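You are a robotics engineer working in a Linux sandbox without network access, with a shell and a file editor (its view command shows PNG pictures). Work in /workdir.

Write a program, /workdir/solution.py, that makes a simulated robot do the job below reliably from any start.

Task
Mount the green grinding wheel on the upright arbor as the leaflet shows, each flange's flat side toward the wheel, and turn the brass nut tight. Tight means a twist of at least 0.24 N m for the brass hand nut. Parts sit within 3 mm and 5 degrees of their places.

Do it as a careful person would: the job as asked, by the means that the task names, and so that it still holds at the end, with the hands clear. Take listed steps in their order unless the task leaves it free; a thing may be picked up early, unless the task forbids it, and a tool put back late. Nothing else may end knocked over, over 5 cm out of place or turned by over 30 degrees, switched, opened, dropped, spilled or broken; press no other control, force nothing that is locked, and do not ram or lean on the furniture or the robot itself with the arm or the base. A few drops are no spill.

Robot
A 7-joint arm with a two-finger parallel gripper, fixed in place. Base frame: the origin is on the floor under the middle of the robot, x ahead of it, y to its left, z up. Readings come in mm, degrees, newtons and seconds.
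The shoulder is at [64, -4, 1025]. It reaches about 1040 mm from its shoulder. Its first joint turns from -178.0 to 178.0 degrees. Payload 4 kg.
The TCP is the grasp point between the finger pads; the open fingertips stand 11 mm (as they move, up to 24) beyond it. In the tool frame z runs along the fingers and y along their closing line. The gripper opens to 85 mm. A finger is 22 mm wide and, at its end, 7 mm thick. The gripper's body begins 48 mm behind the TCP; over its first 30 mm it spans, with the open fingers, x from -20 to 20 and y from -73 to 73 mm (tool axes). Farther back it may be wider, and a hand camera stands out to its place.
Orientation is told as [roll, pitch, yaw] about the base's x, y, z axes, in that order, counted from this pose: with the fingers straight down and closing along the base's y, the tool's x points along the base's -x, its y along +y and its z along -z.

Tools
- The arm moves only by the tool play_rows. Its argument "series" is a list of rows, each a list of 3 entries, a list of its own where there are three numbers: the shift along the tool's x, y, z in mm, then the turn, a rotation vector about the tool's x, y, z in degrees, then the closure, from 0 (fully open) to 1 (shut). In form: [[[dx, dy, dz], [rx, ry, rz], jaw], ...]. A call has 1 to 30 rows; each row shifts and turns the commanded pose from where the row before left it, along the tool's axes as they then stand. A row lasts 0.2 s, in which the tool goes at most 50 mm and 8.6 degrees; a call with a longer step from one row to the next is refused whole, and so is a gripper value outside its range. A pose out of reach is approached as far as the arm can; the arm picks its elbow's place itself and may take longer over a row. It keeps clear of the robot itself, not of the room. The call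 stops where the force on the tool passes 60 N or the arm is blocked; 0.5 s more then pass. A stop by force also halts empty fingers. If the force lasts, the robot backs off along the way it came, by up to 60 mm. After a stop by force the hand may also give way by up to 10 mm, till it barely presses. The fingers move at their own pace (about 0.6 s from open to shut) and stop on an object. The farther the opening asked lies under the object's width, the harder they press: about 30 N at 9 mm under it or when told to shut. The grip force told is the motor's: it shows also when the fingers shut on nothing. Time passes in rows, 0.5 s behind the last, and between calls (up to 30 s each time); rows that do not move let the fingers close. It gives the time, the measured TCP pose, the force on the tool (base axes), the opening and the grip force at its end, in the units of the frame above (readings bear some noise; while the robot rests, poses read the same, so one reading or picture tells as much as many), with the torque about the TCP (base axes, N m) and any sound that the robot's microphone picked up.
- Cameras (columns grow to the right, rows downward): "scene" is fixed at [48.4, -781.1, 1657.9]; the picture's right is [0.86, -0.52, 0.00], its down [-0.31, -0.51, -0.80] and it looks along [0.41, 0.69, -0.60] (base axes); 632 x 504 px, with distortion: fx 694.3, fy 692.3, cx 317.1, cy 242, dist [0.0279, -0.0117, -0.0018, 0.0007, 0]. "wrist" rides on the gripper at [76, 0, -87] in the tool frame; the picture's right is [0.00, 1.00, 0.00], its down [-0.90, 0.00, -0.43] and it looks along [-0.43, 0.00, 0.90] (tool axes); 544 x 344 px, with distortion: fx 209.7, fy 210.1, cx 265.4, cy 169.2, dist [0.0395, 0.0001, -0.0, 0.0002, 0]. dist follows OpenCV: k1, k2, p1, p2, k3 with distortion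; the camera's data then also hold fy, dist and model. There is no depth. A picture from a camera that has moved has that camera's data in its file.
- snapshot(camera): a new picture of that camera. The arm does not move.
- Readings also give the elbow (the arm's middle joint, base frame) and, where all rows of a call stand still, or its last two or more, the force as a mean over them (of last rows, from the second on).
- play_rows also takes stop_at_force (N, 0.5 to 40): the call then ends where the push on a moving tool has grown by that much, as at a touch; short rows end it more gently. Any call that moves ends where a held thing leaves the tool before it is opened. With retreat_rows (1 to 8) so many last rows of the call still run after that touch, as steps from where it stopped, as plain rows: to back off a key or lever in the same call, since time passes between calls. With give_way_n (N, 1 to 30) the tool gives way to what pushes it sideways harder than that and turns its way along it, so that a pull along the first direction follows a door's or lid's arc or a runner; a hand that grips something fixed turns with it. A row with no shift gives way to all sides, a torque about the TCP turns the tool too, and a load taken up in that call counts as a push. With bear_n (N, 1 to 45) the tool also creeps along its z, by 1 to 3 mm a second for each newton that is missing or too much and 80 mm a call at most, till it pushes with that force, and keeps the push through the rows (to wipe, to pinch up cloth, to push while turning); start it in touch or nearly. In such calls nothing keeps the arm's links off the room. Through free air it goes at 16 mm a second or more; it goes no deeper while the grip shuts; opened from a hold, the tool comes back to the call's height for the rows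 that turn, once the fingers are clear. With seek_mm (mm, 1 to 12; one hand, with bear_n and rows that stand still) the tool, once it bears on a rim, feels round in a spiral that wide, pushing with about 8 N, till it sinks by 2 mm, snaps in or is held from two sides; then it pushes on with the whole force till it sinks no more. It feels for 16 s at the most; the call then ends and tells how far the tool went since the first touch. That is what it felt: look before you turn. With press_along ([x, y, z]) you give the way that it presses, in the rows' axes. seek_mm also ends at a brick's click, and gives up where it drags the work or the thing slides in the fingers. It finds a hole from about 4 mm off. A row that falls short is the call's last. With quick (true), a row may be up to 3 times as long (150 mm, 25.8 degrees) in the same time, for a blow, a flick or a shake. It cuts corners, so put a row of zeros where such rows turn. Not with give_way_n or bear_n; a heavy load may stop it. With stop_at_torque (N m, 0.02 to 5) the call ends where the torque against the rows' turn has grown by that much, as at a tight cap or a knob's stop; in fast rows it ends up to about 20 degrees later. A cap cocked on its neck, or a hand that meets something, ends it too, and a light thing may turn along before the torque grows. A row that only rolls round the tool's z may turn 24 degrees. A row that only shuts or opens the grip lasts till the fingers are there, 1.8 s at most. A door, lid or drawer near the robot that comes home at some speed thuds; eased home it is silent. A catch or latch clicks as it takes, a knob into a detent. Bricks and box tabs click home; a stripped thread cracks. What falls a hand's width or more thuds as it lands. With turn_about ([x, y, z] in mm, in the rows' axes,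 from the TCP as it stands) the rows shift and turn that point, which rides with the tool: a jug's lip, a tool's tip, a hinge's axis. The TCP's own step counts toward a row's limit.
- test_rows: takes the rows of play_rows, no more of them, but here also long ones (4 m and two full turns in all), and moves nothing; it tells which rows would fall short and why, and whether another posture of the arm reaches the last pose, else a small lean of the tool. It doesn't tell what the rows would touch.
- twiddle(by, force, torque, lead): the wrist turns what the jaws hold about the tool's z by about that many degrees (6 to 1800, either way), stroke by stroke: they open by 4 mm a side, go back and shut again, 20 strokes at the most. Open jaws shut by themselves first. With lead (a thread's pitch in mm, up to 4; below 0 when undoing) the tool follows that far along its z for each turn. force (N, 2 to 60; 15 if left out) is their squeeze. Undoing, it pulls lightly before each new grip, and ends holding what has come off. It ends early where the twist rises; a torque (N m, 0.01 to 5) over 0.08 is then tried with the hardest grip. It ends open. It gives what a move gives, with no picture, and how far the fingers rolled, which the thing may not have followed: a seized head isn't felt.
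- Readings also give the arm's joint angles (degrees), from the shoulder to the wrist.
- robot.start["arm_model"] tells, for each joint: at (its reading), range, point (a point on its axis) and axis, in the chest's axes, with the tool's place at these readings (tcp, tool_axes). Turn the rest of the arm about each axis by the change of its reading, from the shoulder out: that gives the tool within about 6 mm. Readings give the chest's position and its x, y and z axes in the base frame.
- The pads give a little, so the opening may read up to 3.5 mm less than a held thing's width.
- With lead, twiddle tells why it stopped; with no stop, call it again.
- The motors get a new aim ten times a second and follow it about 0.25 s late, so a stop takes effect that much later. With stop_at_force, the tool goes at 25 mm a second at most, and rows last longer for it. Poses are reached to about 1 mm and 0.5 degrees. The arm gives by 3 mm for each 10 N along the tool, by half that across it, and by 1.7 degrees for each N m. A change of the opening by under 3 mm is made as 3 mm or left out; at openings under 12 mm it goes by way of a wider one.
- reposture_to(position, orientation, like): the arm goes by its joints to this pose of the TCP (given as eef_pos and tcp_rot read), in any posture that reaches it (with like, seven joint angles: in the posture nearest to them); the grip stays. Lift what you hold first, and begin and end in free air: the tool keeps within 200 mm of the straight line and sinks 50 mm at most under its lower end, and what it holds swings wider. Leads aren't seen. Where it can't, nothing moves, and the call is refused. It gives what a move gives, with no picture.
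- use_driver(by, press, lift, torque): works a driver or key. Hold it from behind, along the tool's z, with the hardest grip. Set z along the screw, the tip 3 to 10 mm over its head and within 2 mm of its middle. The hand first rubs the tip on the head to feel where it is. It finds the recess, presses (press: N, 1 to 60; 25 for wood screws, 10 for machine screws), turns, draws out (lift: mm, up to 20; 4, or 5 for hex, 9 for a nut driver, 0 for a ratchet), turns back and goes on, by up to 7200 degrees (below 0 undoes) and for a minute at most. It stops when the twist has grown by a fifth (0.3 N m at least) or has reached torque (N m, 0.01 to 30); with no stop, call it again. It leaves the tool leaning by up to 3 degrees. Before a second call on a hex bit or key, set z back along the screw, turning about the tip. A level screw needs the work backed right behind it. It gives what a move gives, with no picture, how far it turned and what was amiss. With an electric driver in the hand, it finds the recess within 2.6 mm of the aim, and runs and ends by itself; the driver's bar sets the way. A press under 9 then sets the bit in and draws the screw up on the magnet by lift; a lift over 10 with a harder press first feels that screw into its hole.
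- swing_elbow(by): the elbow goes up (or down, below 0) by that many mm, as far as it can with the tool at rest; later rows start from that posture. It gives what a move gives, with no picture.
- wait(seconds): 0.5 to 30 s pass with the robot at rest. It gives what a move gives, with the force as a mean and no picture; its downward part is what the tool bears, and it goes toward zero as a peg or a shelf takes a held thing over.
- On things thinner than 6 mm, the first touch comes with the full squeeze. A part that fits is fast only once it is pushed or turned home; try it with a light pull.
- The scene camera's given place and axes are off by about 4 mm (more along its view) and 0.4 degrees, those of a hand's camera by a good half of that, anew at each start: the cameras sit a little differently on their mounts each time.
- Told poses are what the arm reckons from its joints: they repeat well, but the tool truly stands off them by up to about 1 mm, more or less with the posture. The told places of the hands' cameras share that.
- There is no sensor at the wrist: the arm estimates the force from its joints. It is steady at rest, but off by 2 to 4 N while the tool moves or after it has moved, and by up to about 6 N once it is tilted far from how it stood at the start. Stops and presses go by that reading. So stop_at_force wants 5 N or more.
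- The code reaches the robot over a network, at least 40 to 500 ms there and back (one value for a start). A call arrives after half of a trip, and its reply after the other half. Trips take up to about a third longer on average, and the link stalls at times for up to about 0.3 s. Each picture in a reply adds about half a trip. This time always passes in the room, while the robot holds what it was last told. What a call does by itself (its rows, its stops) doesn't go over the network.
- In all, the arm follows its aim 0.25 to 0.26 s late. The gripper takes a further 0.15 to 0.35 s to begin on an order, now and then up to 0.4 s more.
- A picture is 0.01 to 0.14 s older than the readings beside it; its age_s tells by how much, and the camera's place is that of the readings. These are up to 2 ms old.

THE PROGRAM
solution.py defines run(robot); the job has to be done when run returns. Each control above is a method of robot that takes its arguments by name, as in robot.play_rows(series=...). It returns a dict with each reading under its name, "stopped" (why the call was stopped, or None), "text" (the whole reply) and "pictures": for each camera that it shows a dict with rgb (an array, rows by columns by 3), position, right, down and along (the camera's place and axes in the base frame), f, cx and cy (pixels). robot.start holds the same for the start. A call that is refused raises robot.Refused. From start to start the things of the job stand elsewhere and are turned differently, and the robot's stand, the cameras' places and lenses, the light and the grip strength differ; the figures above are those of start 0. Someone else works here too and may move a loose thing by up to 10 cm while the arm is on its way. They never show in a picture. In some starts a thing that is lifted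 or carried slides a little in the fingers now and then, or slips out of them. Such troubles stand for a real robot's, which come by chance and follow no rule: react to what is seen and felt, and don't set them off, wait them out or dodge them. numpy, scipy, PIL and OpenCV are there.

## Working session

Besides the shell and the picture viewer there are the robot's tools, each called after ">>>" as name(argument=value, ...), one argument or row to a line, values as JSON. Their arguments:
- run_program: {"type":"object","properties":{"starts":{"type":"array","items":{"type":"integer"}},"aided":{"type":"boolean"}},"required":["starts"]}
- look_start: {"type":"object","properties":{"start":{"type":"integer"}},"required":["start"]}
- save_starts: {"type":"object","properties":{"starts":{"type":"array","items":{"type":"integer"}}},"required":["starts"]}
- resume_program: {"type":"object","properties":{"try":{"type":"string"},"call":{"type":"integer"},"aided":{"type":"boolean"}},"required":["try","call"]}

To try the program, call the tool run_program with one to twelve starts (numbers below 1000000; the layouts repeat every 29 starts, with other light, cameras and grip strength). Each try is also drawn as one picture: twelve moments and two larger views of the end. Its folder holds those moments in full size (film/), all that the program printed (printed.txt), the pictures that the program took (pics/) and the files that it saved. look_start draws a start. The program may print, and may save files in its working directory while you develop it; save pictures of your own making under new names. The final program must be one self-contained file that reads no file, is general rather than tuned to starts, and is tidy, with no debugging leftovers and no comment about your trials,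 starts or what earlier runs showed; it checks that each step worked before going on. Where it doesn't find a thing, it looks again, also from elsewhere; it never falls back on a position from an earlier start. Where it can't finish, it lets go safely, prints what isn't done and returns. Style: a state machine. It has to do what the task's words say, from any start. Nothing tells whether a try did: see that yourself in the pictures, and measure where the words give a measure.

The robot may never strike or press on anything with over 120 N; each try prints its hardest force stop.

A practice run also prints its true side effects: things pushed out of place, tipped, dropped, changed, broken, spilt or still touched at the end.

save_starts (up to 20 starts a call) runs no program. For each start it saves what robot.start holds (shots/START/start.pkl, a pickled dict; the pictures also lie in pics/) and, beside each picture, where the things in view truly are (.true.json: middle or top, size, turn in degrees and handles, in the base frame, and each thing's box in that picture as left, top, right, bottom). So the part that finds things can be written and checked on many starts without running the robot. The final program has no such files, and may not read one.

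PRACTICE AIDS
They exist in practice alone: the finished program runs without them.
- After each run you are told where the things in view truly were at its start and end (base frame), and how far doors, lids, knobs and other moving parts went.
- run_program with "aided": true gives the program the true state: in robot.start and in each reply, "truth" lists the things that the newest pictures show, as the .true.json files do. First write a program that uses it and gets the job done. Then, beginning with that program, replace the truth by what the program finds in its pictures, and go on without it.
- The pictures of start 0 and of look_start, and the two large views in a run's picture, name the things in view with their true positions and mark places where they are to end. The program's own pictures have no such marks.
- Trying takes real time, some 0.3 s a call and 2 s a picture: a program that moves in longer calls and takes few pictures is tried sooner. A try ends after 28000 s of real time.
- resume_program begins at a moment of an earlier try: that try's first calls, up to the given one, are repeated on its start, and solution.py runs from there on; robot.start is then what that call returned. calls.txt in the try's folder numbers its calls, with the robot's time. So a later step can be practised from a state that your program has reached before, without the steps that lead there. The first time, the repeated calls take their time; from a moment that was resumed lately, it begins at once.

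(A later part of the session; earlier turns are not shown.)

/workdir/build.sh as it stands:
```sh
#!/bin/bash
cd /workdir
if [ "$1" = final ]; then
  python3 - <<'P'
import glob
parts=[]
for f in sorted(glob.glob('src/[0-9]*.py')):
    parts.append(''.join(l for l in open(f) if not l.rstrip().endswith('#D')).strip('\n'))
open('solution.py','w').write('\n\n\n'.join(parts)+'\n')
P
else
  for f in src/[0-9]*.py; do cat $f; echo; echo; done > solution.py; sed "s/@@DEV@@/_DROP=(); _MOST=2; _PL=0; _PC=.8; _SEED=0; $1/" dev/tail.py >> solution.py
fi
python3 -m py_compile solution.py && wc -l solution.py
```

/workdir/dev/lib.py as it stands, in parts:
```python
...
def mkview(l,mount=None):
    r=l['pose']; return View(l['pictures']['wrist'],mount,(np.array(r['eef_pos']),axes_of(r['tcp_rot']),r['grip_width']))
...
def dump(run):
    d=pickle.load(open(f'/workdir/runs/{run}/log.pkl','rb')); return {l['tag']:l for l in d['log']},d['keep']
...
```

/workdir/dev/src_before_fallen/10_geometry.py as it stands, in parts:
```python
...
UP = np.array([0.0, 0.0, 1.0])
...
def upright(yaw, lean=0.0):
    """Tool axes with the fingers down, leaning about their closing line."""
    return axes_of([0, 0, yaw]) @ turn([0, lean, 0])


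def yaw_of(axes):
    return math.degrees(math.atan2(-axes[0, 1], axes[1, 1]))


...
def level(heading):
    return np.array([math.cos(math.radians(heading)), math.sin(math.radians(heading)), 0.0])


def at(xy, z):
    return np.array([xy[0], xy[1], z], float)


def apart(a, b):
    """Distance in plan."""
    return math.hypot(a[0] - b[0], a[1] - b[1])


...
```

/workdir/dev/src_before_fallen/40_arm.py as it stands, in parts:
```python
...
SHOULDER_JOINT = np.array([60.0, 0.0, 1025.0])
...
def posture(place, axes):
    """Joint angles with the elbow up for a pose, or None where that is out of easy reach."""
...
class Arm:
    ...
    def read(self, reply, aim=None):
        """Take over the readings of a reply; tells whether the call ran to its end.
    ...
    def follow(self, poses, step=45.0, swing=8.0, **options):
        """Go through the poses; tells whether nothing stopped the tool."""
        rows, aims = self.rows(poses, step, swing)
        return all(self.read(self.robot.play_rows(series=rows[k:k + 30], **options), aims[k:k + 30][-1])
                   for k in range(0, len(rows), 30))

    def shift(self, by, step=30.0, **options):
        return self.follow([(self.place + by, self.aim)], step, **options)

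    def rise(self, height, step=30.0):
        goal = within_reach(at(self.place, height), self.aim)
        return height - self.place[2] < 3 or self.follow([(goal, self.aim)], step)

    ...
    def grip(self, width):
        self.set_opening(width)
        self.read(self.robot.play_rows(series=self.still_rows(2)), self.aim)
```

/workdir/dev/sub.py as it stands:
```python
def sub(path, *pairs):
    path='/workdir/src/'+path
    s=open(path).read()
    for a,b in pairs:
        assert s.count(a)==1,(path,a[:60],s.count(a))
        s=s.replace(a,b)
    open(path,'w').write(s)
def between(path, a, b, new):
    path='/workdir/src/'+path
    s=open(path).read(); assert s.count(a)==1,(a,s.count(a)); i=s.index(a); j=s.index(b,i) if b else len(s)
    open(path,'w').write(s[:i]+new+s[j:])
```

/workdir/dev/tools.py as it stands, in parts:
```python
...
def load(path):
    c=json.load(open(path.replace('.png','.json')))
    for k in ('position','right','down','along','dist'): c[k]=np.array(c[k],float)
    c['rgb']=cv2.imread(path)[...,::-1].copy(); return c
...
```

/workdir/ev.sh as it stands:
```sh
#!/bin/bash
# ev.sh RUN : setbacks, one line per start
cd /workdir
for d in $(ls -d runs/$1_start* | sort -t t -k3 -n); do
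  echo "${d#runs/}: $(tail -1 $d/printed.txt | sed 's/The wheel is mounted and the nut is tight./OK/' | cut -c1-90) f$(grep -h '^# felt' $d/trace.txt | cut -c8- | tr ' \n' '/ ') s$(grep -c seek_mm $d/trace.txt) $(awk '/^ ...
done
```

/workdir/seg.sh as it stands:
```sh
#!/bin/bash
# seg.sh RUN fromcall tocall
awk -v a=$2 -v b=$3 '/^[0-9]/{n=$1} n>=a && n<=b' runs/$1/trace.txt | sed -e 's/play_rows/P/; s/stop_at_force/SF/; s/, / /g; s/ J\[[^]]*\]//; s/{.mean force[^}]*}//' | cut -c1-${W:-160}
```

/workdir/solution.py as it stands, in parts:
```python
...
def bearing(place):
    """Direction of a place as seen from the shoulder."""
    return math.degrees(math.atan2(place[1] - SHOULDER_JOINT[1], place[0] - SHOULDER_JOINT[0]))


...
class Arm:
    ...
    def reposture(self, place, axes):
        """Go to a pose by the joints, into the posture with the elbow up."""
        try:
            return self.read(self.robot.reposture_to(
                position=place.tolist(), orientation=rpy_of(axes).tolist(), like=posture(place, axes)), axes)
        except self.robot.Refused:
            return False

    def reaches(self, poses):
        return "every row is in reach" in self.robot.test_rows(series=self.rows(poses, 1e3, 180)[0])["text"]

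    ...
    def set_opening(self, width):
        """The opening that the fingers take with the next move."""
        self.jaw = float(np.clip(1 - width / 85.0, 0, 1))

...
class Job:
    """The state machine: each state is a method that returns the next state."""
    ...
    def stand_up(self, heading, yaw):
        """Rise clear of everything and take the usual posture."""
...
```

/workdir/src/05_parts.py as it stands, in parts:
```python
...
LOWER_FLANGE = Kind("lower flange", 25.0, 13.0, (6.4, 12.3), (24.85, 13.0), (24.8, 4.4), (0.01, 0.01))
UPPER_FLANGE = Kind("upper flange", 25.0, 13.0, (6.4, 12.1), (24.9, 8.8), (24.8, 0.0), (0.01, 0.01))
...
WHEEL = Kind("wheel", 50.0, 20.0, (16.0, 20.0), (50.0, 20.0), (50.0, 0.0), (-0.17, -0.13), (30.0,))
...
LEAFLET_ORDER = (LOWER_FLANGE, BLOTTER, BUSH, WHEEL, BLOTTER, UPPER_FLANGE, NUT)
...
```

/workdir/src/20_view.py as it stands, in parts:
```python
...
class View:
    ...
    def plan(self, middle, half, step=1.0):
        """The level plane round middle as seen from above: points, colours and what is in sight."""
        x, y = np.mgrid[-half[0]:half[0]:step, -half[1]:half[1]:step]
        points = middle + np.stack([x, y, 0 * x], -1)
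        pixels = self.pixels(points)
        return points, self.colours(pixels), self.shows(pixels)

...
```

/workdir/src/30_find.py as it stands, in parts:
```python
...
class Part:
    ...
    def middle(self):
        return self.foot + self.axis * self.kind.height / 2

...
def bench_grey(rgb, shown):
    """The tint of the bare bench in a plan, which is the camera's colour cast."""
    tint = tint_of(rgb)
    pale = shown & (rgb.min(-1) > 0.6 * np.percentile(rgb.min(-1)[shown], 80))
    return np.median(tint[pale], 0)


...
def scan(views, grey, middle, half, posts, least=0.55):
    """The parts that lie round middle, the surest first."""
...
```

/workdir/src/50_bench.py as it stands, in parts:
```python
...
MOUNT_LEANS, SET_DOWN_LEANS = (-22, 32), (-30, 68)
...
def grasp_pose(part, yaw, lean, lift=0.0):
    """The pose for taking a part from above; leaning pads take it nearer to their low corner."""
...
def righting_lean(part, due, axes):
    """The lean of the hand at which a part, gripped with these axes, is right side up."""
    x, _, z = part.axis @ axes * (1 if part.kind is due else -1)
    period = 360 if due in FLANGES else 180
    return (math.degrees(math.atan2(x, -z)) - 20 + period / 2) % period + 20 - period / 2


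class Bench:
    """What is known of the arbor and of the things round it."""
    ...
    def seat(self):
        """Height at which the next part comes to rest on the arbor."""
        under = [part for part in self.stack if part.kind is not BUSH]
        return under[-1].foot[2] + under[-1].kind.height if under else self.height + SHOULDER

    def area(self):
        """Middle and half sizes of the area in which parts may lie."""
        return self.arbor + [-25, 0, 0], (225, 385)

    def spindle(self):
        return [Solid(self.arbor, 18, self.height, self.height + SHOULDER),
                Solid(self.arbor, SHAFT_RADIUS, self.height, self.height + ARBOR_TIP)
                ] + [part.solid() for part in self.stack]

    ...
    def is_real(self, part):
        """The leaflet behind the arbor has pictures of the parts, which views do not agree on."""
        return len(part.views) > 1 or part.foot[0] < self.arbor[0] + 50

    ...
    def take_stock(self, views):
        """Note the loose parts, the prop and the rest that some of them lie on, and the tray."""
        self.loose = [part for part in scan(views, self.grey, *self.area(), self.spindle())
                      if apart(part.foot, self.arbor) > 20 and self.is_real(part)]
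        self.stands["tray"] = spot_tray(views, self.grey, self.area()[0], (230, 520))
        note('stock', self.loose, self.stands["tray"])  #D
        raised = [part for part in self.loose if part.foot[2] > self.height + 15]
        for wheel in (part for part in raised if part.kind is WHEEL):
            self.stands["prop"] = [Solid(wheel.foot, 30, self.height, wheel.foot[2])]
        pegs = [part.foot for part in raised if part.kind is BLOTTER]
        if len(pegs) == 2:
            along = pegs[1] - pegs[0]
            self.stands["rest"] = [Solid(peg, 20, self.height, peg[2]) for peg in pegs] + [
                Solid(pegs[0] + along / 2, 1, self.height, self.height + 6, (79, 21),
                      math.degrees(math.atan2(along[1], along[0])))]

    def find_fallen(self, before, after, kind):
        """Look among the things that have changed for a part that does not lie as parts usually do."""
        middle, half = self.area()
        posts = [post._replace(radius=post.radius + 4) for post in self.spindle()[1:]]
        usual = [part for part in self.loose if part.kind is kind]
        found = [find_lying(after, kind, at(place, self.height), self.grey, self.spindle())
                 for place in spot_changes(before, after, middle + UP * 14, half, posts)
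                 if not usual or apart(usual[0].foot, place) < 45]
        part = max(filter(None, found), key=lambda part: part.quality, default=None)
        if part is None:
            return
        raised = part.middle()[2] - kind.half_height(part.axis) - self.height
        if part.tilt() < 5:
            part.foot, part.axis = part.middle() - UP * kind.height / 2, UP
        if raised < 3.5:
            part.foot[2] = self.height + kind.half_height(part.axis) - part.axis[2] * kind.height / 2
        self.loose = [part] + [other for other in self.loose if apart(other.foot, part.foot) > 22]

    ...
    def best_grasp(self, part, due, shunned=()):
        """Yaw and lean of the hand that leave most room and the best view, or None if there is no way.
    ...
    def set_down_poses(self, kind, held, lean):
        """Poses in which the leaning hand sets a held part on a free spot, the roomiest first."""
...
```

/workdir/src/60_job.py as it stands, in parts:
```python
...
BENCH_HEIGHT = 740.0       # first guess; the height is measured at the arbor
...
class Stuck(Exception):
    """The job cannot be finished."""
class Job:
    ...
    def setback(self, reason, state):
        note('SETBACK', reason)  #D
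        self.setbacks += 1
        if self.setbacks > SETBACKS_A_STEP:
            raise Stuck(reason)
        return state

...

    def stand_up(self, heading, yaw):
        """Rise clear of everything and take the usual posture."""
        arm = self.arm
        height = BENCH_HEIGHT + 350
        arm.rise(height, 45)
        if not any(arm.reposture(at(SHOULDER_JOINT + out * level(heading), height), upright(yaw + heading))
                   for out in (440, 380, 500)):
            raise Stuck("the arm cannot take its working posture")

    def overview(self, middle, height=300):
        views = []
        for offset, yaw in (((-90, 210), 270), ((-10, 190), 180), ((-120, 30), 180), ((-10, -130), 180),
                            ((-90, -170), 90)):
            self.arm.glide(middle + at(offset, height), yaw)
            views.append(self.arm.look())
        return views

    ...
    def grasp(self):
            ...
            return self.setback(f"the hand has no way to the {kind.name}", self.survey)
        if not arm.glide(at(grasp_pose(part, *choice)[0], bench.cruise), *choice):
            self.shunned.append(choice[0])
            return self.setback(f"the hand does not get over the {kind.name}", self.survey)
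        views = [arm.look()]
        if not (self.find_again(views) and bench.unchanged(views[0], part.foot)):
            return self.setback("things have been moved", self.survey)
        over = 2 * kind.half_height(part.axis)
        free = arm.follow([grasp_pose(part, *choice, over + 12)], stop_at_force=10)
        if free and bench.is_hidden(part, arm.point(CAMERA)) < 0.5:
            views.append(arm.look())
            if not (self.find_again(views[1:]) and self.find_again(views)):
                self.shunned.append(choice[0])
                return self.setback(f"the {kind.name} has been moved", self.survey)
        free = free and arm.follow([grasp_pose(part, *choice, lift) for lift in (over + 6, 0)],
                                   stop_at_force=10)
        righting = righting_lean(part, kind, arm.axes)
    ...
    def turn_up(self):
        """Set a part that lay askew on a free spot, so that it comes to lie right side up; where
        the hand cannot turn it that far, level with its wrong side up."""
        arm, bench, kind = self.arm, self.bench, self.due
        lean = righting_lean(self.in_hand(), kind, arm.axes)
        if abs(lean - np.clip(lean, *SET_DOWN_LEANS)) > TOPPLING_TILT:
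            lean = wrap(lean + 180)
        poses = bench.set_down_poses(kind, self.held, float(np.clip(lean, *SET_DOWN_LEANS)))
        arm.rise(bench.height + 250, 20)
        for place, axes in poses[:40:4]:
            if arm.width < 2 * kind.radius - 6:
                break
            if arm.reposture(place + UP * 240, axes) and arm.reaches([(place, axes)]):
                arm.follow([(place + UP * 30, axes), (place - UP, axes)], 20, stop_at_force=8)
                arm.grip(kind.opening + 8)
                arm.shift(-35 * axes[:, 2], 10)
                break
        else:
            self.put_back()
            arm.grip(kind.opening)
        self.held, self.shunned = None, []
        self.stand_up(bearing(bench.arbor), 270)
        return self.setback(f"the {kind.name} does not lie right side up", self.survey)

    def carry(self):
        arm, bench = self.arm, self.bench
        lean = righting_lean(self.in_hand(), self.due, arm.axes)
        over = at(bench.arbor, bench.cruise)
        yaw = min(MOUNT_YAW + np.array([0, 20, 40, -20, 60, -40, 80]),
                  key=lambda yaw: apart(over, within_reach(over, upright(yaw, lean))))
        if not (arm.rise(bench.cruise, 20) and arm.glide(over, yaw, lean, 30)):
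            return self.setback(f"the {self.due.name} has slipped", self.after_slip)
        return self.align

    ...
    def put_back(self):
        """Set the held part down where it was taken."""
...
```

```bash
cd /workdir; ./drops.sh 023; W=700 ./ev.sh 023; grep -n -E "^# (lying|grasp cost|spots|choice|DROP|SETBACK)" runs/023_start66/trace.txt | cut -c1-150
```

```text
023_start61 OK 36:lower(-28,38,18)t180 164:upper(1,-1,56)t180
023_start63 OK 35:lower(-124,162,6)t180 101:bush(-101,-171,9)t0 190:upper(-1,0,56)t180
023_start65 OK 91:bush(-43,-14,21)t0 185:upper(-2,1,56)t180 229:nut(-78,112,8)t0
023_start66 Stopped: the lower flange does not lie right side up 35:lower(88,131,7)t0
023_start70 OK 36:lower(-126,206,6)t180 102:bush(-15,-48,21)t0 212:nut(1,-72,12)t17
023_start71 Stopped: the upper flange is not to be seen 35:lower(-98,145,6)t180 101:bush(-65,-106,9)t0 205:upper(-12,35,91)t3
023_start61: OK f3/4  s0 [36 lower flange has slipped][41 lower flange is not on the arbor][164 upper flange has slipped][169 upper flange is not on the arbor]
023_start63: OK f2/4  s0 [35 lower flange has slipped][40 lower flange is not on the arbor][101 bush has slipped][106 bush is not on the arbor][190 upper flange has slipped][195 upper flange is not on the arbor]
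023_start65: OK f3/4  s0 [2 arbor is not in sight][31 lower flange has been moved][91 bush has slipped][96 bush is not on the arbor][185 upper flange has slipped][190 upper flange is not on the arbor][229 nut has slipped][234 nut is not on the arbor]
023_start66: Stopped: the lower flange does not lie right side up. Not mounted: lower flange, blotter,  f s0 [35 lower flange has slipped][40 lower flange is not on the arbor][67 lower flange does not lie right side up][87 lower flange does not lie right side up][114 lower flange does not lie right side up][141 lower flange does not lie right side up][168 lower flange does not lie right side up][195 lower flange does not lie right side up][222 lower flange does not lie right side up][249 lower flange does not lie right side up][276 lower flange does not lie right side up][303 lower flange does not lie right side up][330 lower flange does not lie right side up][357 lower flange does not lie right side up][384 lower flange does not lie right side up]
023_start70: OK f4/4  s0 [36 lower flange has slipped][41 lower flange is not on the arbor][102 bush has slipped][107 bush is not on the arbor][212 nut has slipped][217 nut is not on the arbor]
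023_start71: Stopped: the upper flange is not to be seen. Not mounted: upper flange, nut. The nut is no f s0 [35 lower flange has slipped][40 lower flange is not on the arbor][101 bush has slipped][106 bush is not on the arbor][186 upper flange has been moved][205 upper flange has slipped][209 upper flange is not on the arbor][219 hand has no way to the upper flange][232 things have been moved][244 things have been moved][254 hand has no way to the upper flange][264 upper flange is not to be seen][274 upper flange is not to be seen][284 upper flange is not to be seen][294 upper flange is not to be seen][304 upper flange is not to be seen][314 hand has no way to the upper flange][324 hand has no way to the upper flange][334 upper flange is not to be seen]
44:# grasp cost 0.20 76 0
45:# choice (108.12 0)
60:# DROP lower flange carry 3 10
66:# SETBACK the lower flange has slipped
76:# SETBACK the lower flange is not on the arbor
93:# lying [766.74 208.94 740.87] <upper flange [772.56 211.11 739.06] q0.66> [0.01 -0.01 1.00] 0.59 4 4
96:# grasp cost 560.01 340 -40
97:# choice (356.49 -40)
112:# spots 192 3.00
123:# SETBACK the lower flange does not lie right side up
140:# lying [768.74 208.94 740.87] <upper flange [772.83 210.45 738.69] q0.69> [0.03 -0.02 1.00] 0.66 4 4
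143:# grasp cost 561.23 340 -40
144:# choice (356.43 -40)
159:# spots 192 3.00
163:# SETBACK the lower flange does not lie right side up
181:# lying [766.74 206.94 740.87] <upper flange [771.83 208.83 738.72] q0.66> [0.05 -0.02 1.00] 0.64 4 4
184:# grasp cost 558.98 340 -40
185:# choice (356.33 -40)
200:# spots 192 3.00
211:# SETBACK the lower flange does not lie right side up
228:# lying [768.74 206.94 740.87] <upper flange [773.18 207.77 738.75] q0.69> [0.02 -0.02 1.00] 0.63 4 4
231:# grasp cost 562.34 340 -40
232:# choice (356.23 -40)
247:# spots 192 3.00
258:# SETBACK the lower flange does not lie right side up
276:# lying [768.74 204.94 740.87] <upper flange [774.04 206.75 739.39] q0.63> [-0.05 -0.04 1.00] 0.61 4 4
279:# grasp cost 563.57 340 -40
280:# choice (356.14 -40)
295:# spots 192 3.00
306:# SETBACK the lower flange does not lie right side up
324:# lying [768.74 202.94 740.87] <upper flange [773.39 204.53 738.48] q0.63> [0.07 -0.03 1.00] 0.61 4 4
327:# grasp cost 564.21 340 -40
328:# choice (355.98 -40)
343:# spots 192 3.00
354:# SETBACK the lower flange does not lie right side up
371:# lying [768.74 202.94 740.87] <upper flange [774.64 205.21 738.33] q0.66> [0.05 -0.04 1.00] 0.58 4 4
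374:# grasp cost 567.40 340 -40
375:# choice (355.99 -40)
390:# spots 192 3.00
401:# SETBACK the lower flange does not lie right side up
418:# lying [770.74 202.94 740.87] <upper flange [775.57 204.54 738.58] q0.64> [0.04 -0.01 1.00] 0.72 3 3
421:# grasp cost 570.00 340 -40
422:# choice (355.94 -40)
437:# spots 192 3.00
448:# SETBACK the lower flange does not lie right side up
464:# lying [770.74 202.94 740.87] <upper flange [776.34 204.12 739.01] q0.68> [0.02 -0.01 1.00] 0.72 3 3
467:# grasp cost 571.94 340 -40
468:# choice (355.90 -40)
483:# spots 192 3.00
494:# SETBACK the lower flange does not lie right side up
511:# lying [772.74 200.94 740.87] <upper flange [777.66 203.03 738.42] q0.65> [0.02 -0.02 1.00] 0.71 3 3
514:# grasp cost 576.12 340 -40
515:# choice (355.79 -40)
530:# spots 192 3.00
541:# SETBACK the lower flange does not lie right side up
558:# lying [772.74 200.94 740.87] <upper flange [777.65 201.41 739.15] q0.67> [0.04 -0.00 1.00] 0.71 3 3
561:# grasp cost 576.65 340 -40
562:# choice (355.67 -40)
577:# spots 192 3.00
588:# SETBACK the lower flange does not lie right side up
604:# lying [772.74 198.94 740.87] <upper flange [778.35 200.90 739.06] q0.65> [0.04 -0.02 1.00] 0.69 3 3
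607:# grasp cost 579.04 340 -40
608:# choice (355.61 -40)
623:# spots 192 3.00
634:# SETBACK the lower flange does not lie right side up
650:# lying [772.74 198.94 740.87] <upper flange [779.78 200.21 738.68] q0.66> [-0.05 -0.02 1.00] 0.71 3 3
653:# grasp cost 581.89 340 -40
654:# choice (355.54 -40)
669:# spots 192 3.00
680:# SETBACK the lower flange does not lie right side up
```

View /workdir/runs/023_start66/film.png

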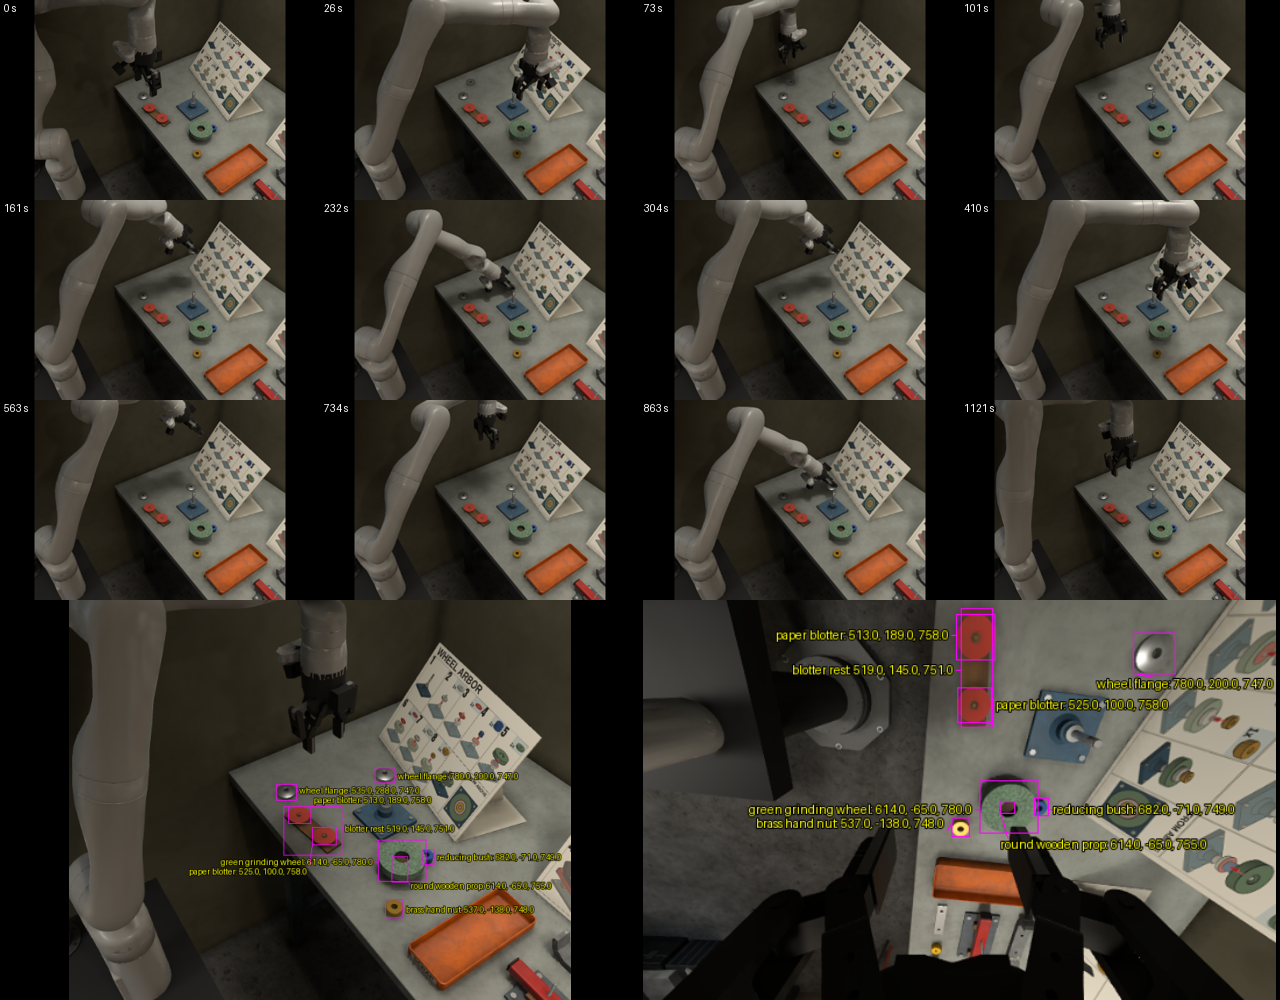

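```bash
cd /workdir; awk '/^[0-9]/{n=$1} n>=50 && n<=88' runs/023_start66/trace.txt | sed -e 's/play_rows/P/; s/stop_at_force/SF/; s/, / /g; s/{.mean force[^}]*}//' | cut -c1-260 | grep -v "^# tint" | grep -v truth
```

```text
50 snap wrist
# stock (<blotter [525.41 99.77 758.86] q0.95> <blotter [512.82 188.64 758.86] q0.92> <nut [537.58 -138.52 740.86] q0.90> <upper flange [772.11 210.38 740.86] q0.89> <bush [682.38 -71.72 740.86] q0.88> <upper flange [535.34 286.22 740.86] q0.87> <wheel [614.07
# lying [766.74 208.94 740.87] <upper flange [772.56 211.11 739.06] q0.66> [0.01 -0.01 1.00] 0.59 4 4
# STATE choose
# STATE grasp
# grasp cost 560.01 340 -40
# choice (356.49 -40)
51 P 30  t144.4 p[739.8 167.0 926.4] r[0.1 -34.1 -41.3] F[-0.3 -1.4 0.1] w62.4 g0.0 J[27 50 0 61 36 61 96] 
52 P 5  t146.1 p[764.7 211.1 908.0] r[0.1 -39.7 -3.7] F[2.0 -1.8 0.3] w62.4 g0.0 J[20 45 -6 80 50 28 113] 
53 snap wrist
# again <upper flange [772.28 211.57 741.68] q0.72> [-0.37 0.56 0.82]
54 P 3 {'SF': 10} t152.4 p[764.2 212.4 790.7] r[0.0 -39.9 -3.4] F[0.8 -2.6 2.8] w62.4 g0.1 J[30 56 11 84 58 12 95] 
55 snap wrist
# again <upper flange [772.01 211.49 740.69] q0.61> [-0.26 -0.08 -0.99]
# again <upper flange [773.24 211.57 739.99] q0.63> [1.22 0.08 -0.70]
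56 P 2 {'SF': 10} t154.5 p[766.0 212.3 765.4] r[0.0 -39.9 -3.5] F[1.2 -0.4 2.1] w62.4 g0.1 J[32 59 15 83 59 8 92] 
57 P 2  t155.9 p[766.0 212.4 765.7] r[0.1 -39.9 -3.5] F[1.2 0.0 2.3] w48.8 g27.4 J[32 59 15 83 59 8 92] 
# STATE turn_up
# spots 192 3.00
58 P 12  t160.5 p[766.2 211.2 990.8] r[-0.1 -39.8 -3.4] F[1.5 -1.0 -1.1] w48.8 g28.0 J[16 40 -13 73 44 38 124] 
59 reposture_to REFUSED it found no way there; nothing moved
60 reposture_to REFUSED it found no way there; nothing moved
61 reposture_to REFUSED it found no way there; nothing moved
62 reposture_to REFUSED it found no way there; nothing moved
63 P 3  t162.5 p[765.8 213.2 907.8] r[0.0 -39.9 -3.5] F[1.0 -1.9 -0.8] w48.8 g27.0 J[20 45 -6 80 51 28 113] 
64 P 15 {'SF': 8} t168.8 p[766.2 212.1 765.9] r[0.0 -39.9 -3.5] F[1.0 -2.1 1.1] w48.8 g27.1 J[32 58 14 83 60 8 91] 
65 P 2  t170.4 p[765.6 212.3 765.8] r[0.1 -39.9 -3.5] F[1.7 -1.5 1.5] w62.4 g0.0 J[32 58 15 83 60 8 91] 
66 P 8  t172.7 p[766.4 211.2 1089.1] r[0.0 -39.7 -3.4] F[1.9 -2.1 0.3] w62.4 g0.2 J[14 37 -20 61 39 52 134] 
67 reposture_to 0  t175.7 p[496.4 55.7 1090.1] r[-0.1 0.1 -82.7] F[0.4 -1.4 0.8] w62.4 g0.0 J[6 18 -2 77 0 85 90] 
# SETBACK the lower flange does not lie right side up
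# STATE survey
68 P 6  t177.6 p[594.7 280.5 1040.6] r[-0.1 0.1 -90.1] F[-0.5 -1.5 1.4] w85.2 g0.1 J[26 44 -3 42 2 94 62] 
69 snap wrist
70 P 12  t180.8 p[648.5 248.1 1040.8] r[-0.3 0.0 180.0] F[-2.0 -0.1 0.3] w85.2 g0.1 J[25 52 12 27 -10 102 -20] 
71 snap wrist
72 P 4  t182.8 p[563.1 100.4 1039.7] r[-0.2 0.1 -179.9] F[-0.7 -0.5 -0.4] w85.2 g0.1 J[20 29 15 70 -7 82 -5] 
73 snap wrist
74 P 5  t184.7 p[674.0 -59.8 1039.3] r[-0.3 -0.1 -179.8] F[-1.3 -0.9 0.2] w85.2 g0.1 J[-1 46 15 38 -11 97 10] 
75 snap wrist
76 P 12  t188.1 p[594.8 -99.4 1041.2] r[-0.2 0.1 89.8] F[-0.5 -0.5 -0.4] w85.2 g0.0 J[7 35 36 63 -20 87 -66] 
77 snap wrist
# stock (<blotter [525.58 99.89 758.86] q0.96> <upper flange [772.75 209.61 740.86] q0.91> <nut [537.74 -138.19 740.86] q0.91> <blotter [513.04 188.81 758.86] q0.90> <upper flange [535.42 286.52 740.86] q0.89> <bush [682.35 -71.52 740.85] q0.89> <wheel [614.25
# lying [768.74 208.94 740.87] <upper flange [772.83 210.45 738.69] q0.69> [0.03 -0.02 1.00] 0.66 4 4
# STATE choose
# STATE grasp
# grasp cost 561.23 340 -40
# choice (356.43 -40)
78 P 30  t219.5 p[740.4 166.3 925.7] r[0.1 -34.3 -41.8] F[1.3 -1.6 1.6] w62.4 g0.1 J[31 50 10 61 29 59 99] 
79 P 5  t221.3 p[766.0 210.2 907.7] r[-0.2 -40.0 -3.6] F[0.8 -3.1 1.1] w62.4 g0.0 J[25 45 2 80 42 25 119] 
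80 snap wrist
# again <upper flange [772.44 210.39 741.63] q0.73> [-0.62 0.08 0.77]
81 P 3 {'SF': 10} t227.5 p[764.2 211.0 791.4] r[-0.1 -39.9 -3.6] F[0.5 -1.3 1.7] w62.4 g0.0 J[33 56 16 84 46 9 105] 
82 snap wrist
# again <upper flange [772.37 210.11 740.84] q0.63> [-0.07 -0.28 -0.79]
# again <upper flange [773.13 210.33 740.39] q0.66> [0.76 0.22 -0.45]
83 P 2 {'SF': 10} t229.6 p[766.6 211.5 765.2] r[-0.1 -39.9 -3.7] F[1.1 -1.8 2.1] w62.4 g0.0 J[34 59 18 83 46 6 102] 
84 P 2  t231.5 p[766.1 211.0 766.6] r[0.1 -40.0 -3.8] F[0.9 -0.7 2.5] w48.8 g32.8 J[34 59 19 84 46 6 102] 
# STATE turn_up
# spots 192 3.00
85 P 12  t234.6 p[766.2 211.2 840.0] r[0.0 -39.9 -3.7] F[0.4 -0.8 0.2] w37.9 g0.1 J[29 51 10 83 44 16 112] {'stopped': 'stopped in row 5: the held thing left the tool; the commanded pose is now the measured one' 'stopped in row 5': 'the held thing left the too
86 P 6  t236.4 p[765.6 210.6 1090.0] r[0.0 -39.8 -3.6] F[1.4 -1.9 0.3] w41.2 g0.1 J[18 36 -12 62 33 51 137] 
87 reposture_to 0  t239.8 p[495.9 55.4 1090.5] r[0.3 0.1 -82.8] F[0.4 -0.8 -1.4] w41.2 g0.1 J[5 17 -2 78 1 85 90] 
# SETBACK the lower flange does not lie right side up
# STATE survey
88 P 6  t241.7 p[594.7 281.2 1039.8] r[0.1 -0.3 -90.1] F[-1.2 -0.6 1.5] w85.2 g0.1 J[28 44 -1 43 1 94 62] 
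```

```bash
cd /workdir/dev; cat > t_sd.py <<'P'
from lib import *
log,keep=dump('023_start66'); mount,arbor,heading=keep['cal']
ref=[mkview(l,mount) for l in log.values() if l['state']=='measure_arbor'][:5]
cur=[mkview(l,mount) for l in log.values() if l['state']=='survey'][:5]
b=Bench(arbor,heading,bench_grey(*ref[2].plan(arbor-[60,0,0],(150,300),3.0)[1:])); b.take_stock(cur)
p=min(b.loose,key=lambda p:apart(p.foot,(772,211))); kind=LOWER_FLANGE
place,axes=grasp_pose(p,356.5,-40); r=righting_lean(p,kind,axes); axis=upright(0,r)[2]
held=(p.middle()-place)@axes*[1,0,1]-axis*kind.height/2,axis; b.loose.remove(p)
P=b.set_down_poses(kind,held,68.); print(r,len(P),arbor)
for pl,ax in P: print(np.round(pl),round(yaw_of(ax)),np.round(posture(pl+UP*240,ax)),np.round(posture(pl,ax)))
pickle.dump(P,open('/workdir/dev/P.pkl','wb'))
P
python3 t_sd.py; grep -h -B1 -A1 "reposture_to" ../runs/023_start61/trace.txt | cut -c1-200 | head -20
```

```text
140.0 15 [684.74  79.94 740.87]
[674. 303. 769.] -123 [  8.  37.   0. 101.  74. -47. -43.] [  8.  67.   0.  99.  55. -60. -12.]
[675. 333. 769.] -121 [ 10.  38.   0.  99.  75. -46. -45.] [ 10.  67.   0.  97.  55. -58. -14.]
[673. 274. 769.] -125 [  5.  36.   0. 104.  73. -48. -42.] [  5.  67.   0. 102.  54. -61. -10.]
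[665. 350. 769.] 179 [ 48.  38.   0.  99. -75. -46.  45.] [ 48.  67.   0.  97. -55. -58.  14.]
[633. 350. 769.] -179 [ 51.  36.   0. 104. -73. -48.  41.] [ 51.  67.   0. 102. -54. -61.  10.]
[601. 349. 769.] -178 [ 53.  34.   0. 109. -72. -50.  38.] [ 53.  66.   0. 107. -54. -64.   6.]
[601. 291. 769.] 177 [ 50.  31.   0. 114. -71. -51.  35.] [ 50.  66.   0. 112. -54. -67.   2.]
[601. 320. 769.] 180 [ 52.  33.   0. 112. -71. -50.  37.] [ 52.  66.   0. 110. -54. -65.   4.]
[514. -27. 769.] -121 [-42.  33.   0. 112. 111. -78. -36.] [-42.  66.   0. 110. 102. -69.  -5.]
[572. 339. 769.] -147 [ 33.  26.   0. 127.   0. -41.   0.] [ 33.  66.   0. 124.   0. -79.   0.]
[540.   9. 769.] -148 [-31.  22.   0. 136.  74. -60. -23.] [-31.  69.   0. 133.  58. -79.  20.]
[601. 262. 769.] 175 [ 48.  30.   0. 117. -71. -52.  34.] [ 48.  66.   0. 114. -54. -68.   0.]
[516.   2. 769.] -118 [-38.  33.   0. 112. 111. -78. -36.] [-38.  66.   0. 110. 102. -69.  -5.]
[673. 244. 769.] -127 [  2.  35.   0. 106.  73. -49. -40.] [  2.  66.   0. 104.  54. -62.  -8.]
[569. 349. 769.] -177 [ 56.  32.   0. 114. -71. -51.  35.] [ 56.  66.   0. 112. -54. -66.   2.]
1 play_rows 1  t1.3 p[458.1, 36.4, 1089.7] r[-0.1, 0.0, 0.0] F[-2.9, 1.7, -0.7] w85.1 g0.0 J[-41, 26, -72, 83, 24, 88, 151] 
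2 reposture_to 0  t5.3 p[493.0, 76.6, 1090.0] r[0.0, 0.2, -80.2] F[-1.8, -0.4, 0.5] w85.1 g0.1 J[8, 18, -2, 77, 0, 85, 90] 
3 snap scene
--
# plan 1.10 -55 -40 -1
111 reposture_to 0  t254.5 p[587.8, 49.7, 1045.8] r[-67.9, -0.3, 35.0] F[1.9, -0.9, -0.2] w36.3 g0.1 J[39, 33, 1, 100, -109, -76, -42] 
112 test_rows every row is in reach
--
131 play_rows 7  t293.3 p[571.2, 235.8, 1090.1] r[-89.9, 0.2, 50.1] F[-1.9, -2.5, -1.4] w31.7 g0.1 J[62, 45, 7, 92, -98, -91, -47] 
132 reposture_to 0  t303.6 p[479.8, 132.6, 1090.7] r[-0.3, -0.2, 107.4] F[-1.4, 1.0, 0.2] w31.7 g0.1 J[18, 17, 1, 78, -1, 85, -89] 
# STATE inspect
```

```bash
cd /workdir; ./build.sh >/dev/null; cat >> solution.py <<'P'

def _run(robot):
    import pickle
    P=pickle.load(open('/workdir/dev/P.pkl','rb'))
    job=Job(robot); arm=job.arm; arm.set_opening(40)
    for i in (0,3,4,8,9,10,12):
        place,axes=P[i]
        job.stand_up(bearing(place),180)
        out=[]
        for h in (240,280,320):
            ok=arm.reposture(place+UP*h,axes); out.append((h,ok))
            if ok: break
        print(i,out,arm.reaches([(place,axes)]),np.round(arm.reply['joint angles']).tolist(),arm.width)
P
```

```text
(no output)
```

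>>> resume_program(
  try="023_start66",
  call=58,
  aided=true,
)

```text
start 66: the program ran to its end; ended at 196 s after 35 calls; force stops 0; side effects: ar flange low is still touched; picture: runs/024_start66/film.png
truly, at the start (base frame, mm): wheel flange middle [621.0, 353.0, 746.0], turned -84.0 degrees; paper blotter middle [513.0, 189.0, 758.0], turned -82.0 degrees; reducing bush middle [682.0, -71.0, 749.0], turned -89.0 degrees; green grinding wheel middle [614.0, -65.0, 780.0], turned -70.0 degrees; paper blotter middle [525.0, 100.0, 758.0], turned -82.0 degrees; wheel flange middle [535.0, 288.0, 747.0], turned 126.0 degrees; brass hand nut middle [537.0, -138.0, 748.0], turned 35.0 degrees; round wooden prop middle [614.0, -65.0, 755.0], turned -70.0 degrees; blotter rest middle [519.0, 145.0, 751.0], turned -82.0 degrees
truly, at the end (base frame, mm): wheel flange middle [504.0, 2.0, 1070.0], turned 21.0 degrees; paper blotter middle [513.0, 189.0, 758.0], turned -82.0 degrees; reducing bush middle [682.0, -71.0, 749.0], turned -89.0 degrees; green grinding wheel middle [614.0, -65.0, 780.0], turned -70.0 degrees; paper blotter middle [525.0, 100.0, 758.0], turned -82.0 degrees; wheel flange middle [535.0, 288.0, 747.0], turned 126.0 degrees; brass hand nut middle [537.0, -138.0, 748.0], turned 35.0 degrees; round wooden prop middle [614.0, -65.0, 755.0], turned -70.0 degrees; blotter rest middle [519.0, 145.0, 751.0], turned -82.0 degrees
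0 [(240, False), (280, False), (320, False)] True [27.0, 18.0, 1.0, 77.0, -0.0, 86.0, 1.0] 48.4
3 [(240, False), (280, False), (320, False)] True [29.0, 18.0, -1.0, 77.0, 0.0, 85.0, -0.0] 48.4
4 [(240, False), (280, False), (320, False)] True [30.0, 18.0, -1.0, 77.0, 1.0, 85.0, -1.0] 48.4
8 [(240, False), (280, False), (320, False)] True [-4.0, 18.0, 0.0, 77.0, 0.0, 85.0, 0.0] 48.4
9 [(240, True)] True [34.0, 26.0, 1.0, 127.0, 1.0, -40.0, -1.0] 48.4
10 [(240, False), (280, False), (320, False)] True [3.0, 17.0, 2.0, 77.0, -1.0, 85.0, 1.0] 48.4
12 [(240, False), (280, False), (320, False)] True [0.0, 18.0, 0.0, 77.0, 0.0, 85.0, 0.0] 48.4
```

```bash
cd /workdir; grep -c REFUSED runs/0{17,18,19,20,21,22,23}_start*/trace.txt 2>/dev/null | grep -v ":0"; W=250 ./seg.sh 023_start71 196 222 | grep -v "^# tint"
```

```text
runs/023_start66/trace.txt:48
196 P 12  t436.9 p[542.4 -45.1 1039.3] r[-0.2 -0.1 90.2] F[1.4 0.6 -0.8] w85.2 g0.1 
197 snap wrist
# stock (<upper flange [564.76 338.31 741.00] q0.91> <nut [437.13 -7.58 741.00] q0.87> <blotter [622.00 163.43 759.00] q0.55>) (([570.63 -224.49 741.00] 4 741.00 773.00 (48.00 124.50) 90.00))
# lying [567.13 331.51 741.00] <upper flange [564.36 338.50 739.53] q0.69> [0.03 -0.00 1.00] 0.71 5 5
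# STATE choose
# STATE grasp
# grasp cost 0.20 276 0
# choice (309.86 0)
198 P 28  t473.3 p[564.0 338.3 907.6] r[-0.2 0.0 -50.3] F[-0.4 -0.3 -0.5] w62.4 g0.2 
199 snap wrist
# again <upper flange [564.93 339.73 740.11] q0.68> [0.39 1.25 -0.90]
200 P 3 {'SF': 10} t479.9 p[564.9 340.1 788.9] r[-0.1 0.1 -50.0] F[-0.5 0.3 -0.7] w62.4 g0.0 
201 snap wrist
# again <upper flange [564.20 340.46 741.07] q0.58> [-0.73 0.72 0.96]
# again <upper flange [564.46 340.25 740.88] q0.60> [0.26 -0.21 -0.19]
202 P 2 {'SF': 10} t482.1 p[564.3 340.1 764.2] r[-0.1 0.1 -50.0] F[-0.9 0.8 -0.5] w62.4 g0.0 
203 P 2  t483.8 p[564.5 340.0 764.2] r[-0.1 0.1 -50.0] F[0.2 0.3 -0.8] w48.8 g30.5 
# STATE carry
204 P 8  t486.0 p[564.6 340.4 907.6] r[0.0 0.0 -50.0] F[1.2 -0.7 -2.6] w48.4 g37.8 
# DROP upper flange carry 24 30
205 P 30  t493.3 p[632.9 137.3 908.0] r[0.0 0.1 97.3] F[-0.2 0.8 -0.5] w40.0 g0.2 
# SETBACK the upper flange has slipped
# STATE after_slip
# STATE inspect
206 P 1  t494.9 p[635.6 130.8 908.0] r[0.0 0.0 90.1] F[1.4 1.5 -0.1] w84.8 g0.0 
207 snap wrist
    truth wheel flange [624.0 166.0 831.0] tilt 3
# seated <upper flange [634.79 130.88 823.32] q0.17> [-0.34 0.37 -2.29]
208 P 7  t497.2 p[634.9 130.2 906.7] r[0.2 0.2 140.2] F[1.4 -0.3 -1.7] w84.8 g0.1 
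209 snap wrist
# seated <upper flange [635.63 130.12 825.00] q0.18> [0.49 -0.39 -0.60]
# SETBACK the upper flange is not on the arbor
# STATE survey
210 P 18  t501.7 p[541.4 335.6 1039.6] r[0.1 0.1 -89.9] F[-0.6 0.8 -1.7] w84.8 g0.1 
211 snap wrist
212 P 12  t505.0 p[616.8 313.6 1039.1] r[0.1 0.0 -180.0] F[-0.2 1.0 0.5] w84.8 g0.1 
213 snap wrist
214 P 5  t507.0 p[511.4 155.5 1041.9] r[0.0 0.2 -179.8] F[-0.7 -0.8 -0.4] w84.8 g0.0 
215 snap wrist
216 P 5  t509.6 p[623.0 -3.6 1039.4] r[0.1 0.1 -179.8] F[1.1 -0.3 -1.6] w84.8 g0.0 
217 snap wrist
218 P 12  t513.8 p[542.2 -44.0 1039.8] r[0.0 0.0 90.0] F[0.3 -0.1 -1.2] w84.8 g0.2 
219 snap wrist
# stock (<nut [437.12 -7.56 741.00] q0.90> <blotter [652.28 115.23 759.00] q0.59> <upper flange [604.93 122.66 741.00] q0.59> <upper flange [636.49 165.24 741.00] q0.56> <bush [675.97 83.58 741.00] q0.56>) (([572.13 -224.49 741.00] 4 741.00 773.00 (1
# lying [595.13 127.51 741.00] <lower flange [603.92 128.53 748.74] q0.50> [-0.08 -0.01 1.00] 0.37 2 5
# STATE choose
# STATE grasp
# grasp cost 4986.40 12 -40
# choice None
# SETBACK the hand has no way to the upper flange
# STATE survey
220 P 24  t549.4 p[541.5 335.7 1039.4] r[-0.2 0.0 -90.0] F[3.0 1.0 -0.7] w84.8 g0.1 
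221 snap wrist
222 P 12  t552.7 p[617.4 313.1 1039.2] r[-0.1 0.0 180.0] F[-0.4 0.1 -1.5] w84.8 g0.0 
```

```bash
cd /workdir; python3 - <<'P'
import glob,re,pickle,numpy as np
for d in sorted(glob.glob('runs/0*_start*')):
    try: L=open(d+'/trace.txt').read().split('\n')
    except: continue
    st='';prev=None;t0=0;drop=False
    for l in L:
        if l.startswith('# STATE'): 
            st=l.split()[2]
            if st in('carry','turn_up','carry_wheel'): p0=prev; drop=False
        if l.startswith('# DROP'): drop=True
        m=re.match(r'(\d+) (\w+) .* t([\d.]+) p\[([^\]]*)\].* w([\d.]+) g',l)
        if m:
            cur=(float(m[3]),np.array(eval(m[4])),float(m[5]))
            if 'held thing left' in l and not drop and st and 'p0' in globals() and p0: print(d[5:],m[1],st,'w%.0f'%p0[2],'dt %.1f'%(cur[0]-p0[0]),'moved',np.round(cur[1]-p0[1]))
            prev=cur
P
```

```text
015_start0 184 carry w34 dt 1.2 moved [ 1.  0. 84.]
016_start10 168 carry w34 dt 2.2 moved [  1.   0. 138.]
018_start22 32 carry w49 dt 1.4 moved [ 0.  0. 66.]
018_start22 168 carry w50 dt 1.9 moved [  1.   1. 126.]
018_start23 78 carry w31 dt 3.1 moved [ 45.  67. 138.]
019_start15 47 carry w48 dt 1.8 moved [ 1. -0. 95.]
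019_start29 75 carry w31 dt 5.6 moved [  5. -62. 138.]
019_start29 185 carry w34 dt 1.3 moved [ 0.  0. 68.]
019_start31 32 carry w50 dt 1.5 moved [ 1.  0. 94.]
019_start32 145 carry w49 dt 5.7 moved [ 206. -228.  142.]
019_start33 138 carry w50 dt 1.3 moved [-1.  0. 71.]
019_start37 141 carry w49 dt 1.3 moved [-0. -0. 67.]
019_start37 182 carry w34 dt 1.3 moved [ 0.  0. 85.]
020_start34 138 carry w49 dt 1.4 moved [-10.  -5.  91.]
020_start34 179 carry w34 dt 1.5 moved [-0.  0. 89.]
020_start40 89 carry w31 dt 5.1 moved [-68. 214. 138.]
020_start40 174 carry w50 dt 1.5 moved [-11.  -7.  80.]
020_start40 197 carry w48 dt 5.0 moved [ 100. -287.  144.]
020_start40 218 carry w49 dt 1.4 moved [-9. -2. 72.]
023_start66 85 turn_up w49 dt 3.1 moved [ 0.  0. 73.]
```

```bash
cd /workdir/dev; python3 - <<'P'
from sub import *
between('60_job.py', "    def stand_up(self, heading, yaw):", "    def overview(", '''    def stand_up(self, heading, yaw):
        """Rise clear of everything and take the usual posture."""
        arm = self.arm
        height = BENCH_HEIGHT + 350
        arm.rise(height, 45)
        poses = [(at(SHOULDER_JOINT + out * level(heading), height), upright(yaw + heading))
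                 for out in (440, 380, 500)]
        if not any(arm.reposture(*pose) for pose in poses):
            arm.follow(poses[:1])
            if not any(arm.reposture(*pose) for pose in poses):
                raise Stuck("the arm cannot take its working posture")

''')
between('60_job.py', "        poses = bench.set_down_poses(", "    def carry(self):", '''        lean, heading = float(np.clip(lean, *SET_DOWN_LEANS)), bearing(bench.arbor)
        poses = bench.set_down_poses(kind, self.held, lean)
        leaning = at(SHOULDER_JOINT + 620 * level(heading), bench.height + 280), upright(heading + 180, lean)
        arm.rise(bench.cruise, 20)
        self.stand_up(heading, 180)
        arm.reposture(*leaning)
        for place, axes in poses[:20:2]:
            path = [(place + UP * 240, axes), (place + UP * 30, axes)]
            if arm.grip_force > 5 and arm.reaches(path + [(place, axes)]):
                if arm.follow(path, 30, 6):
                    arm.follow([(place - UP, axes)], 20, stop_at_force=8)
                    arm.grip(kind.opening + 8)
                    arm.shift(-35 * axes[:, 2], 10)
                arm.follow([(at(arm.place, path[0][0][2]), axes), leaning])
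                break
        self.stand_up(heading, 180)
        if arm.grip_force > 5:
            self.put_back()
            arm.grip(kind.opening)
        self.held, self.shunned = None, []
        return self.setback(f"the {kind.name} does not lie right side up", self.survey)

''')
between('50_bench.py', "        self.loose = [part for part in scan(views, self.grey, *self.area(), self.spindle())", '        self.stands["tray"]', '''        seen = scan(views, self.grey, *self.area(), self.spindle())
        for wheel in (part for part in self.stack if part.kind is WHEEL):
            seen += scan(views, self.grey, wheel.foot + UP * WHEEL.height, (50, 50), self.spindle()[1:2], 0.65)
        self.loose = [part for part in sorted(seen, key=lambda part: -part.quality)
                      if apart(part.foot, self.arbor) > 20 and self.is_real(part)]
''')
sub('50_bench.py', ("        if len(pegs) == 2:\n", "        if len(pegs) == 2 and 80 < apart(*pegs) < 100:\n"))
P
cat > t_wh.py <<'P'
from lib import *
log,keep=dump('023_start71'); mount,arbor,heading=keep['cal']
ref=[mkview(l,mount) for l in log.values() if l['state']=='measure_arbor'][:5]
for first in (186,209):
    cur=[mkview(l,mount) for l in log.values() if l['state']=='survey' and l['tag']>first][:5]
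    b=Bench(arbor,heading,bench_grey(*ref[2].plan(arbor-[60,0,0],(150,300),3.0)[1:])); b.take_stock(ref); b.loose=[]
    for k in LEAFLET_ORDER[:5]: b.stack.append(Part(k,at(arbor,b.seat()),UP))
    b.take_stock(cur)
    print([(p.kind.name,p.foot.round().tolist(),round(p.quality,2)) for p in b.loose])
p=[p for p in b.loose if p.kind is UPPER_FLANGE][0]; print(b.best_grasp(p,UPPER_FLANGE))
P
python3 t_wh.py
```

```text
[('upper flange', [565.0, 339.0, 741.0], np.float64(0.91)), ('nut', [437.0, -7.0, 741.0], np.float64(0.86))]
[('nut', [437.0, -7.0, 741.0], np.float64(0.9)), ('upper flange', [625.0, 167.0, 825.0], np.float64(0.82)), ('upper flange', [605.0, 123.0, 741.0], np.float64(0.61)), ('blotter', [652.0, 116.0, 759.0], np.float64(0.6)), ('blotter', [629.0, 157.0, 759.0], np.float64(0.59)), ('bush', [676.0, 84.0, 741.0], np.float64(0.58))]
(108.4464016552157, 0)
```

```bash
cd /workdir/dev; python3 - <<'P'
from sub import *
sub('50_bench.py', ("if not usual or apart(usual[0].foot, place) < 45]", "if not usual or np.linalg.norm(usual[0].foot - place) < 45]"))
P
cd ..; ./build.sh "_DROP=('lower flange','upper flange','bush','nut'); _MOST=1"
```

```text
1657 solution.py
```

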